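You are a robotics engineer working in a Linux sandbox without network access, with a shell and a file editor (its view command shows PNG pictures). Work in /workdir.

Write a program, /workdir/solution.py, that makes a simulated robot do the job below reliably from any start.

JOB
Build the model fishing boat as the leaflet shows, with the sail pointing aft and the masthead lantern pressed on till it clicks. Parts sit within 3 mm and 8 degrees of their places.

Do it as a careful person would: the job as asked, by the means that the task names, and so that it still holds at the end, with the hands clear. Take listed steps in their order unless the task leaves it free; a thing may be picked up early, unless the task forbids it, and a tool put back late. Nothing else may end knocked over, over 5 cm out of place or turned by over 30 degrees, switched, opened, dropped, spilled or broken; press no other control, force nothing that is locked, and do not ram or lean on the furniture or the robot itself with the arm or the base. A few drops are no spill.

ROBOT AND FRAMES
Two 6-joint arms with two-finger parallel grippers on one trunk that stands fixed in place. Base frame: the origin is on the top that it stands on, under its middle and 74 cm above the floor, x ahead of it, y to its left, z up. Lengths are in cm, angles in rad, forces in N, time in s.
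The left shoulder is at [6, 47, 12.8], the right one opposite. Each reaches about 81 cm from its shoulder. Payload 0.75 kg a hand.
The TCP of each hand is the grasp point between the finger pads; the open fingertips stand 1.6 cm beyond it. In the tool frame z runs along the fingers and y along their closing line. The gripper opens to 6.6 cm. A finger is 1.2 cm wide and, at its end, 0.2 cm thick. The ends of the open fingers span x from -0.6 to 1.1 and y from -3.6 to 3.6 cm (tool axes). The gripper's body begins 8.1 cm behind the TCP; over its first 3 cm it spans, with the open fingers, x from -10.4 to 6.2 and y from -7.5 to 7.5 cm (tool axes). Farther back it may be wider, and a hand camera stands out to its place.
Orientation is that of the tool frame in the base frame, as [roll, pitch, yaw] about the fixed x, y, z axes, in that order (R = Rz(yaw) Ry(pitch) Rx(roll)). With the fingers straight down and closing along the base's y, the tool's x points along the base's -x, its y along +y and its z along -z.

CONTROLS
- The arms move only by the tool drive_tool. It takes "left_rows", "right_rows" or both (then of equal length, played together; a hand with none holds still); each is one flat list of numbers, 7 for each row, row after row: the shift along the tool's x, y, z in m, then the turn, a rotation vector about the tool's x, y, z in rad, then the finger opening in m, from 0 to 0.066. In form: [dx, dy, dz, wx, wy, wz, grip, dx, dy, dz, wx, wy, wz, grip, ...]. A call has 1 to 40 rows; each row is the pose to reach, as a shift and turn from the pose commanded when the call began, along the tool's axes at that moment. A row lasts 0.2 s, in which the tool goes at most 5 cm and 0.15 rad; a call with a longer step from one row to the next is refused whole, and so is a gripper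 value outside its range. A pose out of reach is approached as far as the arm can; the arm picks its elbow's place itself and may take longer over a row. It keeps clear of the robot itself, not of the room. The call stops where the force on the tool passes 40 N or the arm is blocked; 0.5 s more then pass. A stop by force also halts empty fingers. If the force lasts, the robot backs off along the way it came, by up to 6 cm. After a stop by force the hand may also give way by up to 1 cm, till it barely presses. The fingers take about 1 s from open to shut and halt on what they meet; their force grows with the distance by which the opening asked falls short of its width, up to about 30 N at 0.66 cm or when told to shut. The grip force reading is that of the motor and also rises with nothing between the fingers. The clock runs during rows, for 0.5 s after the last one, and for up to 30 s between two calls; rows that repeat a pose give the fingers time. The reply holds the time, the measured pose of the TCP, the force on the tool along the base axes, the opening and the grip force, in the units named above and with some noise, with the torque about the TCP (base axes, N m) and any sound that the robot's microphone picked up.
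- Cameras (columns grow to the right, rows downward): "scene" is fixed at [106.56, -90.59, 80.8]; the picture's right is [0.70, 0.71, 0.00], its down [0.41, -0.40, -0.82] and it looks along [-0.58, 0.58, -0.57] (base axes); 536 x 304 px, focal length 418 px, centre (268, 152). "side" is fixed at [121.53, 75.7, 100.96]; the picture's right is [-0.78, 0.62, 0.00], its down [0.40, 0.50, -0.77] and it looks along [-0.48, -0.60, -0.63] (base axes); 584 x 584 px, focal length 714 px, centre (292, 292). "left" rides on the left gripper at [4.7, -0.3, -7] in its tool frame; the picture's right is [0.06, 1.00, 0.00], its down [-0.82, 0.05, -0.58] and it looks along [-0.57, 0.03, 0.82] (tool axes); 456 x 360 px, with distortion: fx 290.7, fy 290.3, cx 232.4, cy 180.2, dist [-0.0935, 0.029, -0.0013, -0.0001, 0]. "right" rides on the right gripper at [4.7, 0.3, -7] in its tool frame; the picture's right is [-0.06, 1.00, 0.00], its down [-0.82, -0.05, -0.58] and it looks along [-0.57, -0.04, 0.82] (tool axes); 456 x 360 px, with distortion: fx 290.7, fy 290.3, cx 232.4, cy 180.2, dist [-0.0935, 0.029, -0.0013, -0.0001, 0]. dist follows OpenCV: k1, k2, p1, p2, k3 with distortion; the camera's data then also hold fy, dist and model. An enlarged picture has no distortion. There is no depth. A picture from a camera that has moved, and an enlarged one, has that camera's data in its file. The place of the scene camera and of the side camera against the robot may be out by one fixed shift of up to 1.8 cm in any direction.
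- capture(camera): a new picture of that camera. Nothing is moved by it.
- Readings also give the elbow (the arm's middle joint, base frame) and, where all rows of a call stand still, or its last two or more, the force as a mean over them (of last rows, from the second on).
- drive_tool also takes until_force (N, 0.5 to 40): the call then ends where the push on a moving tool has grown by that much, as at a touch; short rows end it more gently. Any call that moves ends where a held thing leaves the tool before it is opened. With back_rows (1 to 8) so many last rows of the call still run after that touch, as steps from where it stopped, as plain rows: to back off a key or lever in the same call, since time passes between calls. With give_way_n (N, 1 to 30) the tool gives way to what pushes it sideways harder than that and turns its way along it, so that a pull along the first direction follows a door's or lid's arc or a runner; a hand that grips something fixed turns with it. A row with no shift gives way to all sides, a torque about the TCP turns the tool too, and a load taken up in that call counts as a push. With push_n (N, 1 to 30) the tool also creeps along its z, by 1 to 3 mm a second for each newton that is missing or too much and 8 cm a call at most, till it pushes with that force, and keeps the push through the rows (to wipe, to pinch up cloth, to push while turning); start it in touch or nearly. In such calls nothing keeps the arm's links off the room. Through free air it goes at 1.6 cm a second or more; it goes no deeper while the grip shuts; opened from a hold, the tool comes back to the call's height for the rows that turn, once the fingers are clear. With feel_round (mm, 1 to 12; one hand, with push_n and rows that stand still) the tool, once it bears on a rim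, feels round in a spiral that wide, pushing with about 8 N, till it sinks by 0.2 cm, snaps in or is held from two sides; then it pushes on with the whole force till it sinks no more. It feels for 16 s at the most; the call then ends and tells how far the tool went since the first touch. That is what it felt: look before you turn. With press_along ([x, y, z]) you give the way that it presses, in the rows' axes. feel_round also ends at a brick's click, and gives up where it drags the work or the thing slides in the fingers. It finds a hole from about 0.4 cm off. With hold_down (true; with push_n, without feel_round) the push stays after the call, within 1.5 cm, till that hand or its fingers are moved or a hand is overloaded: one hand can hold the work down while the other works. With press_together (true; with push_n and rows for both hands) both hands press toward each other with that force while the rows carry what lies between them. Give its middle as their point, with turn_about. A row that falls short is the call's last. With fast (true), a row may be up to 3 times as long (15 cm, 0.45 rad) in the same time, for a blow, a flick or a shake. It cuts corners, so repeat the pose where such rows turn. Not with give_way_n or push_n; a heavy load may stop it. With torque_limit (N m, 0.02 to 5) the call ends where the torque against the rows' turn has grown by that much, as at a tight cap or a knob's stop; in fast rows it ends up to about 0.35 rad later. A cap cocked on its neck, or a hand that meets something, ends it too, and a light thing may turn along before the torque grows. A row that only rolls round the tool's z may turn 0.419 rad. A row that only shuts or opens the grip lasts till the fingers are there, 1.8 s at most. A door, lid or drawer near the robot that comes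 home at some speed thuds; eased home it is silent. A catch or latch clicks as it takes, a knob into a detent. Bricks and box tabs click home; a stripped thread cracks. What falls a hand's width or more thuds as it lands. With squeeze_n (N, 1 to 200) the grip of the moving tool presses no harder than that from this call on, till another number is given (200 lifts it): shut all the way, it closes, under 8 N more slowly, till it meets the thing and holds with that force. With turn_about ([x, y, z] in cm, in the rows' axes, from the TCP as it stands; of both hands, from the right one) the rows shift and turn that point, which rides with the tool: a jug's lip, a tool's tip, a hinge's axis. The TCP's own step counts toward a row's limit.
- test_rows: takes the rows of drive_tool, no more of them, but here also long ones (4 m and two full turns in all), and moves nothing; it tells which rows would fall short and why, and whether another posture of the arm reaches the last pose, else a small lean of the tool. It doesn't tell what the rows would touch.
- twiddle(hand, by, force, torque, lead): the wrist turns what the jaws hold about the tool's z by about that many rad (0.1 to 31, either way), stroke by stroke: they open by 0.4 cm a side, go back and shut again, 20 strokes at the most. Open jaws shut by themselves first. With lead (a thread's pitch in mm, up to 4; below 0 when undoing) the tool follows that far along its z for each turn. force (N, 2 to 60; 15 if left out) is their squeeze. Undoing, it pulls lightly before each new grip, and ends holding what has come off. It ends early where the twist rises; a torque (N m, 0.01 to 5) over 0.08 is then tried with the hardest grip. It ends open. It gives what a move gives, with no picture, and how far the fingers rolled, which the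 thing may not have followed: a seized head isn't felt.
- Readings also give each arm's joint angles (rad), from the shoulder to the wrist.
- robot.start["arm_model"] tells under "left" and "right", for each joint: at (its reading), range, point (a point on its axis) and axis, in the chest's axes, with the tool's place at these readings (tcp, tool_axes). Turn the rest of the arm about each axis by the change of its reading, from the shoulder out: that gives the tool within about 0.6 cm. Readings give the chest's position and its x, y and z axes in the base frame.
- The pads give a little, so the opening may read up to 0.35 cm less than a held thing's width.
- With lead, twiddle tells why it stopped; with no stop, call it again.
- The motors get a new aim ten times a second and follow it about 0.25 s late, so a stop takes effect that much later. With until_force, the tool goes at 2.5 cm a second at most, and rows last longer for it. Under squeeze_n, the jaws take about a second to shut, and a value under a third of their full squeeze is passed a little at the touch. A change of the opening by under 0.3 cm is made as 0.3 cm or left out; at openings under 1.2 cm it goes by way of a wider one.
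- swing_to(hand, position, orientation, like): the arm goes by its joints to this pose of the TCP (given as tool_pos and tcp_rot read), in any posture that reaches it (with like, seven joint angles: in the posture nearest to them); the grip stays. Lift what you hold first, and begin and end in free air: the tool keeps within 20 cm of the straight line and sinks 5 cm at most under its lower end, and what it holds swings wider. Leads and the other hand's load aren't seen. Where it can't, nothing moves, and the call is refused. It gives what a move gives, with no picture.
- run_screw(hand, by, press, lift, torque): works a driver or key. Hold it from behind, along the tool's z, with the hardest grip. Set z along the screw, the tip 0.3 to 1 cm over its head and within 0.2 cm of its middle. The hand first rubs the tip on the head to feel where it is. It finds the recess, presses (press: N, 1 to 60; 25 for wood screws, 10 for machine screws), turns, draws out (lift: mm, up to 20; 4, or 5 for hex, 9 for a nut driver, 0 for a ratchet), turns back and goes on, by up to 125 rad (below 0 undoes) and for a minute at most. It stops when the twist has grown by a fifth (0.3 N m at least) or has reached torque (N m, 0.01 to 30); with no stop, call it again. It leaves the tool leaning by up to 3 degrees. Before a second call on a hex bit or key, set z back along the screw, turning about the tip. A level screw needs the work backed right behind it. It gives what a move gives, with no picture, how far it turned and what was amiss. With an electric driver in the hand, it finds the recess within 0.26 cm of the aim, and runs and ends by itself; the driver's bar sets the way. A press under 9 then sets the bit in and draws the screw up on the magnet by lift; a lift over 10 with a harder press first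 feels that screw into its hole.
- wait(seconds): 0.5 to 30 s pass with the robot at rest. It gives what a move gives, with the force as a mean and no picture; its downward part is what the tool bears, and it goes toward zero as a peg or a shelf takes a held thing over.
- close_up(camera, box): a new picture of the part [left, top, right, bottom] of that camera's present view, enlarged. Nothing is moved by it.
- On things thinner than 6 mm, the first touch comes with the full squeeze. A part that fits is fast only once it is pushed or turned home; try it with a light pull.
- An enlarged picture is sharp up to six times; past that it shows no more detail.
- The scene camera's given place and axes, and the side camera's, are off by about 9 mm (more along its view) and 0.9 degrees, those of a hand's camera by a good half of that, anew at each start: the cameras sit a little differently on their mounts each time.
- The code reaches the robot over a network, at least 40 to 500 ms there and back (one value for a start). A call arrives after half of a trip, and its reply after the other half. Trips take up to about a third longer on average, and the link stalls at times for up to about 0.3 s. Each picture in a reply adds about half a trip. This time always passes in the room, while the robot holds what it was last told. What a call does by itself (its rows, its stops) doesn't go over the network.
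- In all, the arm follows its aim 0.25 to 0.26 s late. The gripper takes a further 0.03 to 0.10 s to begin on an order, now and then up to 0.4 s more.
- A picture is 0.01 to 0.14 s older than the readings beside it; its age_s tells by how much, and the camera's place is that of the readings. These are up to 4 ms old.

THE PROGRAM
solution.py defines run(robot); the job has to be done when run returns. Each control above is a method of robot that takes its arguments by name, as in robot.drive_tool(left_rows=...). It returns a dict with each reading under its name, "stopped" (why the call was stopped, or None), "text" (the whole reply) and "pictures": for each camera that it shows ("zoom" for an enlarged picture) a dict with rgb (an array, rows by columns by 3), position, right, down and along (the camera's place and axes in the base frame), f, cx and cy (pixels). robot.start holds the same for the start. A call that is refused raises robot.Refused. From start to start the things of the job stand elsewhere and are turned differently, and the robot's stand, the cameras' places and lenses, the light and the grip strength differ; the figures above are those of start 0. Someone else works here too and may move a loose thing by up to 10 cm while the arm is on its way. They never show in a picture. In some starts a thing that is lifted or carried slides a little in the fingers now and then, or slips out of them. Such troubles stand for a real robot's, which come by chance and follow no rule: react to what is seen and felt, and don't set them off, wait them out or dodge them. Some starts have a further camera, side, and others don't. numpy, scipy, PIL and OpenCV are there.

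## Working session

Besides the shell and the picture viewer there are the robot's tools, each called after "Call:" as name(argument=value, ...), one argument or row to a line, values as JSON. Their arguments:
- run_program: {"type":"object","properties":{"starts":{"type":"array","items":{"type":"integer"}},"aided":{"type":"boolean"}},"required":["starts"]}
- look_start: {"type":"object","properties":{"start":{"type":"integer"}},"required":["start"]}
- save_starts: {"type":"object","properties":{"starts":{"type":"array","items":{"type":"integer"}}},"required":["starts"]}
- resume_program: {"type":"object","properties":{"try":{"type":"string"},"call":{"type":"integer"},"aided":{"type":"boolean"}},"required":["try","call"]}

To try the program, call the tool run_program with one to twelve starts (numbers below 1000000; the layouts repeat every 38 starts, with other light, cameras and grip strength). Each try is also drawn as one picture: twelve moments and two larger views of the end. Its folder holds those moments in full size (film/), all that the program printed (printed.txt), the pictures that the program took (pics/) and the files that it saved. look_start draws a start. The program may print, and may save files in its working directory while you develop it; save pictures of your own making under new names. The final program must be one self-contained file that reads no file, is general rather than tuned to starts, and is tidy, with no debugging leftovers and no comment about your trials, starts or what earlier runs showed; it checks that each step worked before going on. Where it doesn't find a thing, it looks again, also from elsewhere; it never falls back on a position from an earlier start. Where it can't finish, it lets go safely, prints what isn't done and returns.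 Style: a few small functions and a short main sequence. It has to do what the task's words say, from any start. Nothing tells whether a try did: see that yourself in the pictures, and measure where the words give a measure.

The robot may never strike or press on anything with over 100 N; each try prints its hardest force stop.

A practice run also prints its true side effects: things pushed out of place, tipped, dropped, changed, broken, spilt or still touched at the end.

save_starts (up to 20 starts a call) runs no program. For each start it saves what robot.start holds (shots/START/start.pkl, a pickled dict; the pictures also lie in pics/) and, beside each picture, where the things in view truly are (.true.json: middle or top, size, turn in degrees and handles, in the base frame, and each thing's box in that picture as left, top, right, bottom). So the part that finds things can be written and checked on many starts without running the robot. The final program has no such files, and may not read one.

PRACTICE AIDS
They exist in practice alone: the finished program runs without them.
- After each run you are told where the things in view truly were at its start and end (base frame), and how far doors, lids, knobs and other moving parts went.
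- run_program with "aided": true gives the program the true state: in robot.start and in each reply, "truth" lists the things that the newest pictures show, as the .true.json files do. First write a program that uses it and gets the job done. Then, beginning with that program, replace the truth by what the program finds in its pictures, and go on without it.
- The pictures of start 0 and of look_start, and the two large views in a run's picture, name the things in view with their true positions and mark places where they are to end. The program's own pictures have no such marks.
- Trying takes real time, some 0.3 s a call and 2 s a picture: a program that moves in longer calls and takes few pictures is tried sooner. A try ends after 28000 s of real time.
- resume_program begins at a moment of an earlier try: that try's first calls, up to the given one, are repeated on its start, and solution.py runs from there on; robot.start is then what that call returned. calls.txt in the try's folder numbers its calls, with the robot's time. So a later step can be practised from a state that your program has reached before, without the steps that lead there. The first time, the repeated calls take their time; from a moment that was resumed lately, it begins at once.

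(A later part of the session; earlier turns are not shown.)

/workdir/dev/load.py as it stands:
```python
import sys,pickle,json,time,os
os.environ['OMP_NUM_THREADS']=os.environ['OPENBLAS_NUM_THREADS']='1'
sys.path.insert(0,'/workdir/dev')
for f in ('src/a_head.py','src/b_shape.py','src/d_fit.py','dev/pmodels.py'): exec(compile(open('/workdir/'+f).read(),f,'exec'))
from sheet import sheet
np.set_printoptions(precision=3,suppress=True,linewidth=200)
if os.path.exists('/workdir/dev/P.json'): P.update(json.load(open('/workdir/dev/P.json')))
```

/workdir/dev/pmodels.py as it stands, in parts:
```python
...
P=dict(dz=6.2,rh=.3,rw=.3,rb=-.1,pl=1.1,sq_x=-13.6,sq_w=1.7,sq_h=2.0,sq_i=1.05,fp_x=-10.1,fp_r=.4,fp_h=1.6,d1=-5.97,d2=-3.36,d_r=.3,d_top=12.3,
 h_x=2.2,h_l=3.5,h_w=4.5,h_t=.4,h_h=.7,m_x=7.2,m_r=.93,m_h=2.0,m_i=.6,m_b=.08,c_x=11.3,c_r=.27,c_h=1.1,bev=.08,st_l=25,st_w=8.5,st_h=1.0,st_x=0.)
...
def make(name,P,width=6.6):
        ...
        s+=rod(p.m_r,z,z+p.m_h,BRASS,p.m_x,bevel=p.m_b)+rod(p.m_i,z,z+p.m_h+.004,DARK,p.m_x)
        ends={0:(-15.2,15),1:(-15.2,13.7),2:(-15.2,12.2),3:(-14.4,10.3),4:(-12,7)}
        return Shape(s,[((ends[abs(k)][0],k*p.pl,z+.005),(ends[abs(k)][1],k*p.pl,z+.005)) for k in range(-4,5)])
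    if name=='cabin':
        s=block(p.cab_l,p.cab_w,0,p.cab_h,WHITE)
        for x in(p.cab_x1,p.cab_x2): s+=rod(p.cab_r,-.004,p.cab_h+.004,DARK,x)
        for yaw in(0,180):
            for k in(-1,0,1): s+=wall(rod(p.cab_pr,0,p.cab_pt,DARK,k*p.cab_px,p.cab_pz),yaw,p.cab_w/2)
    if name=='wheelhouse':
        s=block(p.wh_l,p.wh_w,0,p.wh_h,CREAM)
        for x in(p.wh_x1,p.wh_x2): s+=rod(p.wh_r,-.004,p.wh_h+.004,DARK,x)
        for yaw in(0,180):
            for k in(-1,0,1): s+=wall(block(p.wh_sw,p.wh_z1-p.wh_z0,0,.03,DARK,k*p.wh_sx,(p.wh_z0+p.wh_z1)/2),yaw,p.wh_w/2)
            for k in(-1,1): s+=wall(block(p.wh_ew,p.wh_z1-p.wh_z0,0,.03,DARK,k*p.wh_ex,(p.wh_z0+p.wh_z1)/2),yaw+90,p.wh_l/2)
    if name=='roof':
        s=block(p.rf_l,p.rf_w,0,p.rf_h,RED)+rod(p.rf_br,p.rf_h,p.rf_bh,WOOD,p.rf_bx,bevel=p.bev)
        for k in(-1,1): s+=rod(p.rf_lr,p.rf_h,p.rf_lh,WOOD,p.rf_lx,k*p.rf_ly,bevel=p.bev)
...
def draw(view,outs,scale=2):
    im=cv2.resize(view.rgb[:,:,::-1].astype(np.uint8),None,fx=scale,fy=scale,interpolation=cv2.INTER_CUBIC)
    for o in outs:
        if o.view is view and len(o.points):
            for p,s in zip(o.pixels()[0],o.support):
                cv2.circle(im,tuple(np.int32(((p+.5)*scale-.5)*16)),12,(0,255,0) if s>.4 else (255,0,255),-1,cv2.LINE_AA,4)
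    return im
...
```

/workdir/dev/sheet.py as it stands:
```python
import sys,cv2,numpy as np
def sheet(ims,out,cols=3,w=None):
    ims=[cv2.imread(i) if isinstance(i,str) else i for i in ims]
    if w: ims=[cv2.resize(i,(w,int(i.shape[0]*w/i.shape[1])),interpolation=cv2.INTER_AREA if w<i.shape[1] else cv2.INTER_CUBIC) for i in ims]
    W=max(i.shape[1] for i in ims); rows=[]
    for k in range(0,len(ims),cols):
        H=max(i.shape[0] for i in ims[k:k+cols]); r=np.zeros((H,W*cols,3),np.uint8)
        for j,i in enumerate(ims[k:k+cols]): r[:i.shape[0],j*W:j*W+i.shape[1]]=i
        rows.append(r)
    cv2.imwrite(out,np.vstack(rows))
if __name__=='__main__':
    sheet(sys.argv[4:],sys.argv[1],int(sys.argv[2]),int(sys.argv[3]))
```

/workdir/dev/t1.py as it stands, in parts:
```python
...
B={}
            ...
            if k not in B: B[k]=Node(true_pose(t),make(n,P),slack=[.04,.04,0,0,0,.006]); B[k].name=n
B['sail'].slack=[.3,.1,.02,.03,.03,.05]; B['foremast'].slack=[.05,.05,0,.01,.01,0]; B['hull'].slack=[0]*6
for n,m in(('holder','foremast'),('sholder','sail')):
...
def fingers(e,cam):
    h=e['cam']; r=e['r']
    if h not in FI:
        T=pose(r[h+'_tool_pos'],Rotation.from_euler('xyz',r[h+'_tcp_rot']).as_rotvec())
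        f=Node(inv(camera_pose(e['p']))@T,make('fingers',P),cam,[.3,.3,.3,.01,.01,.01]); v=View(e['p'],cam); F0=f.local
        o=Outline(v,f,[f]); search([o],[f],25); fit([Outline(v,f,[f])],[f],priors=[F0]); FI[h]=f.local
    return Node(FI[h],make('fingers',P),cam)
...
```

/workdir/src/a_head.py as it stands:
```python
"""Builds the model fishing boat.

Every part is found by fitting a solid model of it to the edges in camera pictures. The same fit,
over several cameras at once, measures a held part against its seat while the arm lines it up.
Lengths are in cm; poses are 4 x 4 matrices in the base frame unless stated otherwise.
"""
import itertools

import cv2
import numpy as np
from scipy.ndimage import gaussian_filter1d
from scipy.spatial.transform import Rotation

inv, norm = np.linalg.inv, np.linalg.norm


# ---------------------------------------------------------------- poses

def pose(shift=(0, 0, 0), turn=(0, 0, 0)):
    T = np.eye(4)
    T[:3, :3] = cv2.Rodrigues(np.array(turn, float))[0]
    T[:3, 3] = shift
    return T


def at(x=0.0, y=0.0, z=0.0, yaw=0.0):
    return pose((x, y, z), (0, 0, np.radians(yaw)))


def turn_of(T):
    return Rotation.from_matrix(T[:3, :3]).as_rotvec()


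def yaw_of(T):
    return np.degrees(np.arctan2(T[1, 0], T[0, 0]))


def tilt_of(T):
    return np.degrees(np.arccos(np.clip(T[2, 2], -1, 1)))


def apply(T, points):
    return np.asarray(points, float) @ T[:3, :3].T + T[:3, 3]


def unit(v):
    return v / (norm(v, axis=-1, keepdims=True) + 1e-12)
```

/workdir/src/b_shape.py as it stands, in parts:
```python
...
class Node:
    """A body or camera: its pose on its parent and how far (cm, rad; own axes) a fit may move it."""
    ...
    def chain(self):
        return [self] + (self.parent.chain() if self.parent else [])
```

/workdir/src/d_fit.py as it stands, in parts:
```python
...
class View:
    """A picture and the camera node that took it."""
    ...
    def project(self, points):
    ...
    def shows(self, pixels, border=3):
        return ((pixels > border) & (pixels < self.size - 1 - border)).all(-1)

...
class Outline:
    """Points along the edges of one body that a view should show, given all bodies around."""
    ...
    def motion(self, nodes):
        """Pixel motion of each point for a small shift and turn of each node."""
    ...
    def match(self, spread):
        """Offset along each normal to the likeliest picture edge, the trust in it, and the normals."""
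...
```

View /workdir/tmp/a.png

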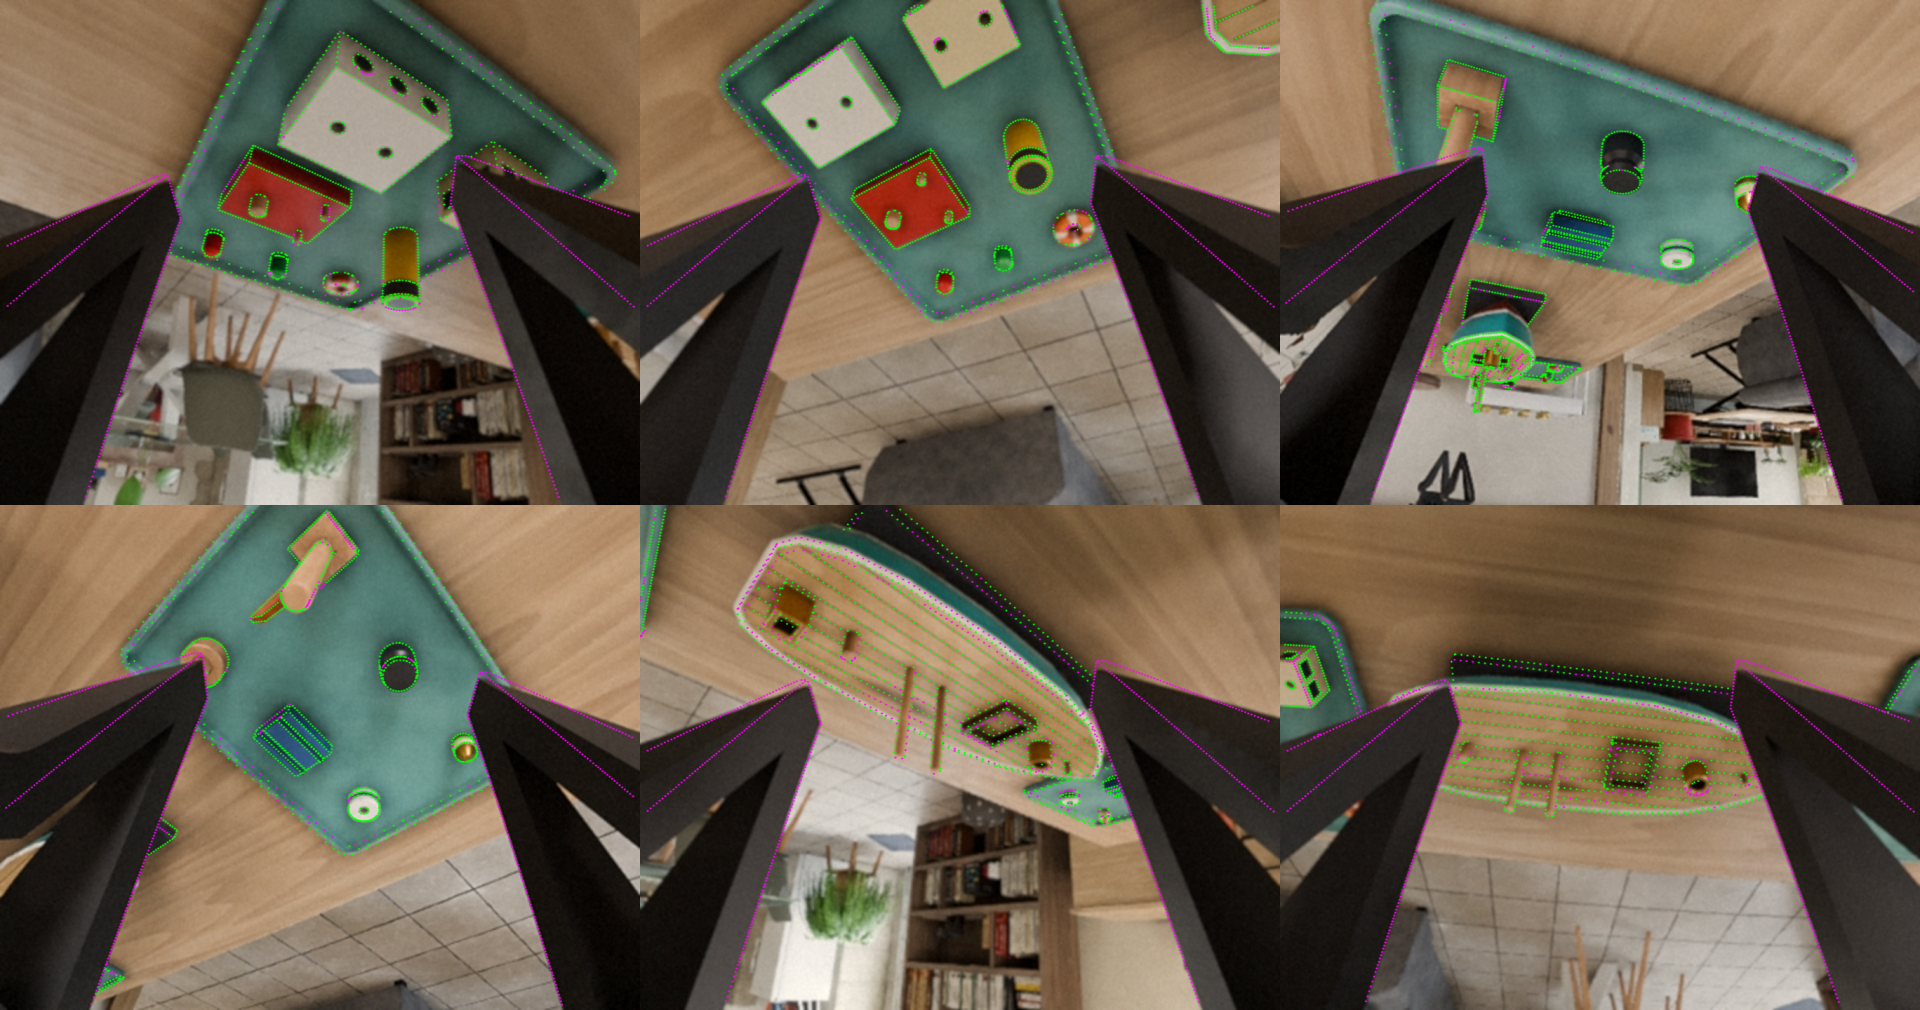

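```bash
cd /workdir; cat > dev/bundle.py <<'E'
from load import *
def sens(name):
    base=make(name,P); out={}
    class Spy(dict):
        pass
    import re,inspect
    for k in P:
        pre=k.split('_')[0]
        own={'cabin':['cab'],'wheelhouse':['wh'],'roof':['rf','bev'],'funnel':['fu'],'red':['la'],'green':['la'],'buoy':['bu'],'foremast':['fm'],'holder':['ho'],'sholder':['hs'],'sail':['sa'],'hatch':['ha'],'capstan':['ca'],'barrel':['ba'],'lantern':['ml'],'tray':['tr'],'fingers':['fi']}
        if name=='hull':
            if pre!='bev' and any(pre in v for v in own.values()): continue
        elif pre not in own[name]: continue
        s=make(name,{**P,k:P[k]+1e-4}); a,b=(s.starts-base.starts)/1e-4,(s.ends-base.ends)/1e-4
        if abs(a).max()+abs(b).max()>0: out[k]=(a,b)
    return out
def bundle(getouts,nodes,bodies,fixed,rounds,sig=.15):
    names={b.name for b in bodies}; S={n:sens(n) for n in names}
    keys=[k for k in P if any(k in S[n] for n in names)]; P0=dict(P); pri=[n.local for n in nodes]; N=6*len(nodes)
    st=np.r_[np.concatenate([1/np.maximum(n.slack,1e-5)**2 for n in nodes]),[1e10 if k in fixed else 1/sig**2 for k in keys]]
    for spreads in rounds:
        for b in bodies: b.shape=make(b.name,P,getattr(b,'width',6.6))
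        outs=[o for o in getouts() if len(o.points)]
        for o in outs: o.d={k:a[o.edge]*(1-o.share[:,None])+b[o.edge]*o.share[:,None] for k,(a,b) in S[o.body.name].items()}
        for sp in spreads:
            H=np.diag(st); dr=[inv(n.local)@p for n,p in zip(nodes,pri)]
            g=st*np.r_[np.concatenate([np.r_[d[:3,3],turn_of(d)] for d in dr]),[P0[k]-P[k] for k in keys]]; ss=sw=cnt=0
            for o in outs:
                off,tr,nn=o.match(sp)
                act=[n for n in nodes if n in o.body.chain()+o.view.camera.chain()]
                rows=(nn[:,None]@o.motion(act))[:,0]; rb=(nn[:,None]@o.motion([o.body]))[:,0,:3]
                rows=np.c_[rows,np.array([(rb*d).sum(1) for d in o.d.values()]).T]
                idx=[6*nodes.index(n)+j for n in act for j in range(6)]+[N+keys.index(k) for k in o.d]
                W=rows.T*tr/sp**2; H[np.ix_(idx,idx)]+=W@rows; g[idx]+=W@off; ss+=tr@off**2; sw+=tr.sum(); cnt+=len(tr)
            x=np.linalg.solve(H,g)
            for n,s in zip(nodes,x[:N].reshape(-1,6)): n.local=n.local@pose(s[:3],s[3:])
            for k,d in zip(keys,x[N:]): P[k]+=d
            for o in outs:
                for k,d in o.d.items(): o.points=o.points+d*x[N+keys.index(k)]
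        print(sp,'rms',round(np.sqrt(ss/sw),3),'support',round(sw/cnt,3),cnt,flush=True)
    sd=np.sqrt(np.diag(inv(H)))[N:]
    print(' '.join(f'{k}={P[k]:.3f}'+('?' if s>.03 else '') for k,s in zip(keys,sd)))
    return outs
E
cat > dev/t2.py <<'E'
from t1 import *
from bundle import bundle
cams=pickle.load(open('tmp/cams.pkl','rb')); V=[]; nodes=list(B.values()); C={}
for k in B:
    if k in cams: B[k].local=cams[k]
for i,e in enumerate(PP):
    if i in cams: C[i]=cam=Node(cams[i],slack=[1,1,1,.02,.02,.02]); nodes.append(cam); ex=[fingers(e,cam)] if i>4 else []
    if i==4: cam=C[0]
    if e['box'] is not None or i>4: v=View(e['p'],cam); v.ex=ex; v.i=i; V.append(v)
def getouts():
    o=[]
    for v in V:
        bs=[b for b in B.values() if v.shows(v.project(apply(b.pose,b.shape.corners))).any() or b.name=='tray']
        o+=[Outline(v,b,bs+[table]+v.ex,2000 if b.name=='hull' else 500) for b in bs]
    return o
outs=bundle(getouts,nodes,list(B.values()),['d_top','pl'],[(6,5,5),(4,4,3),(3,2,2),(1.5,1.2,1)])
json.dump(P,open('dev/P.json','w')); pickle.dump({i:c.local for i,c in {**C,**B}.items()},open('tmp/cams.pkl','wb'))
D={v.i:v for v in V}
sheet([draw(D[i],outs) for i in(5,6,7,8,9,11,12,13,14,15,16,17)],'tmp/a.png',4,480)
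sheet([draw(D[i],outs) for i in(1,49,63,55)],'tmp/b.png',2,900)
E
time python dev/t2.py
```

```text
5 rms 1.492 support 0.657 91150
3 rms 1.132 support 0.727 92186
2 rms 0.905 support 0.763 91745
1 rms 0.609 support 0.78 94152
dz=6.192 rh=0.055 rw=0.405 rb=-0.052 pl=1.100 sq_x=-13.409 sq_w=1.621 sq_h=1.750 sq_i=1.003 fp_x=-9.895 fp_r=0.390 fp_h=1.597 d1=-5.798 d2=-3.199 d_r=0.292 d_top=12.300 h_x=2.402 h_l=3.447 h_w=4.436 h_t=0.373 h_h=0.754 m_x=7.401 m_r=0.947 m_h=1.711 m_i=0.600? m_b=-0.009 c_x=11.479 c_r=0.275 c_h=1.046 bev=0.101 st_l=24.837 st_w=8.329 st_h=1.187 st_x=0.027 ox0=-15.711 oy0=2.624 ox1=-14.944 oy1=3.750 ox2=-13.109 oy2=4.679 ox3=-10.150 oy3=5.289 ox4=-4.148? oy4=5.701 ox5=2.923 oy5=5.613 ox6=7.584 oy6=4.895 ox7=11.151 oy7=3.663 ox8=13.696 oy8=2.144 ox9=15.737 oy9=0.275 cab_l=6.011 cab_w=5.019 cab_h=2.341 cab_x1=-1.296 cab_x2=1.299 cab_r=0.321 cab_px=1.804 cab_pz=1.144 cab_pr=0.462 cab_pt=0.015 wh_l=4.614 wh_w=4.001 wh_h=2.750 wh_x1=-1.304 wh_x2=1.294 wh_r=0.323 wh_sx=1.307 wh_sw=0.988 wh_z0=1.285 wh_z1=2.356 wh_ex=0.903 wh_ew=1.373 rf_l=6.591 rf_w=5.378 rf_h=1.128 rf_bx=-1.507 rf_br=0.503 rf_bh=2.265 rf_lx=2.097 rf_ly=1.699 rf_lr=0.252 rf_lh=2.084 fu_r=1.204 fu_h=5.150 fu_b0=3.984 fu_b1=5.046 fu_i=0.940 fu_br=1.215 la_r=0.683 la_b=0.259 la_s=1.467 la_t=0.388 la_h=1.787 la_br=0.707 bu_r=1.500 bu_s=0.177 bu_t=1.269 bu_h=0.999 bu_i=0.530 bu_j=0.691 fm_r=0.609 fm_s=7.762 fm_t=0.356 fm_h=11.794? fm_tb=0.271? ho_r=1.508 ho_h=1.403 hs_w=2.657 hs_h=1.750 sa_r=0.603 sa_h=11.111 sa_f=1.079 sa_fh=1.779 sa_t=0.351 sa_x0=-5.212 sa_z0=3.595 sa_x1=-2.821 sa_z1=8.378 sa_z2=9.751 sa_z3=3.244 sa_b=0.008 ha_l=3.550 ha_w=4.508 ha_z=0.719 ha_h=1.756 ha_pl=2.573 ha_pw=3.535 ha_sx=1.000 ha_sw=0.433 ha_sh=1.844 ha_sl=4.616 ca_r=1.190 ca_a=1.306 ca_w=0.871? ca_b=1.621? ca_c=1.930?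 ca_d=2.173 ca_t=1.194 ca_h=2.584 ca_u=1.102 ba_r=1.313 ba_h=1.306 ba_0=0.489 ba_1=0.854 ba_i=0.369 ba_b=0.001 ml_r=0.810 ml_0=0.459 ml_1=1.290 ml_s=1.447 ml_t=0.345 ml_h=2.021 tr_l=19.955 tr_w=25.951 tr_h=1.038 tr_c=1.085
real	0m40.858s
user	0m40.154s
sys	0m0.888s
```

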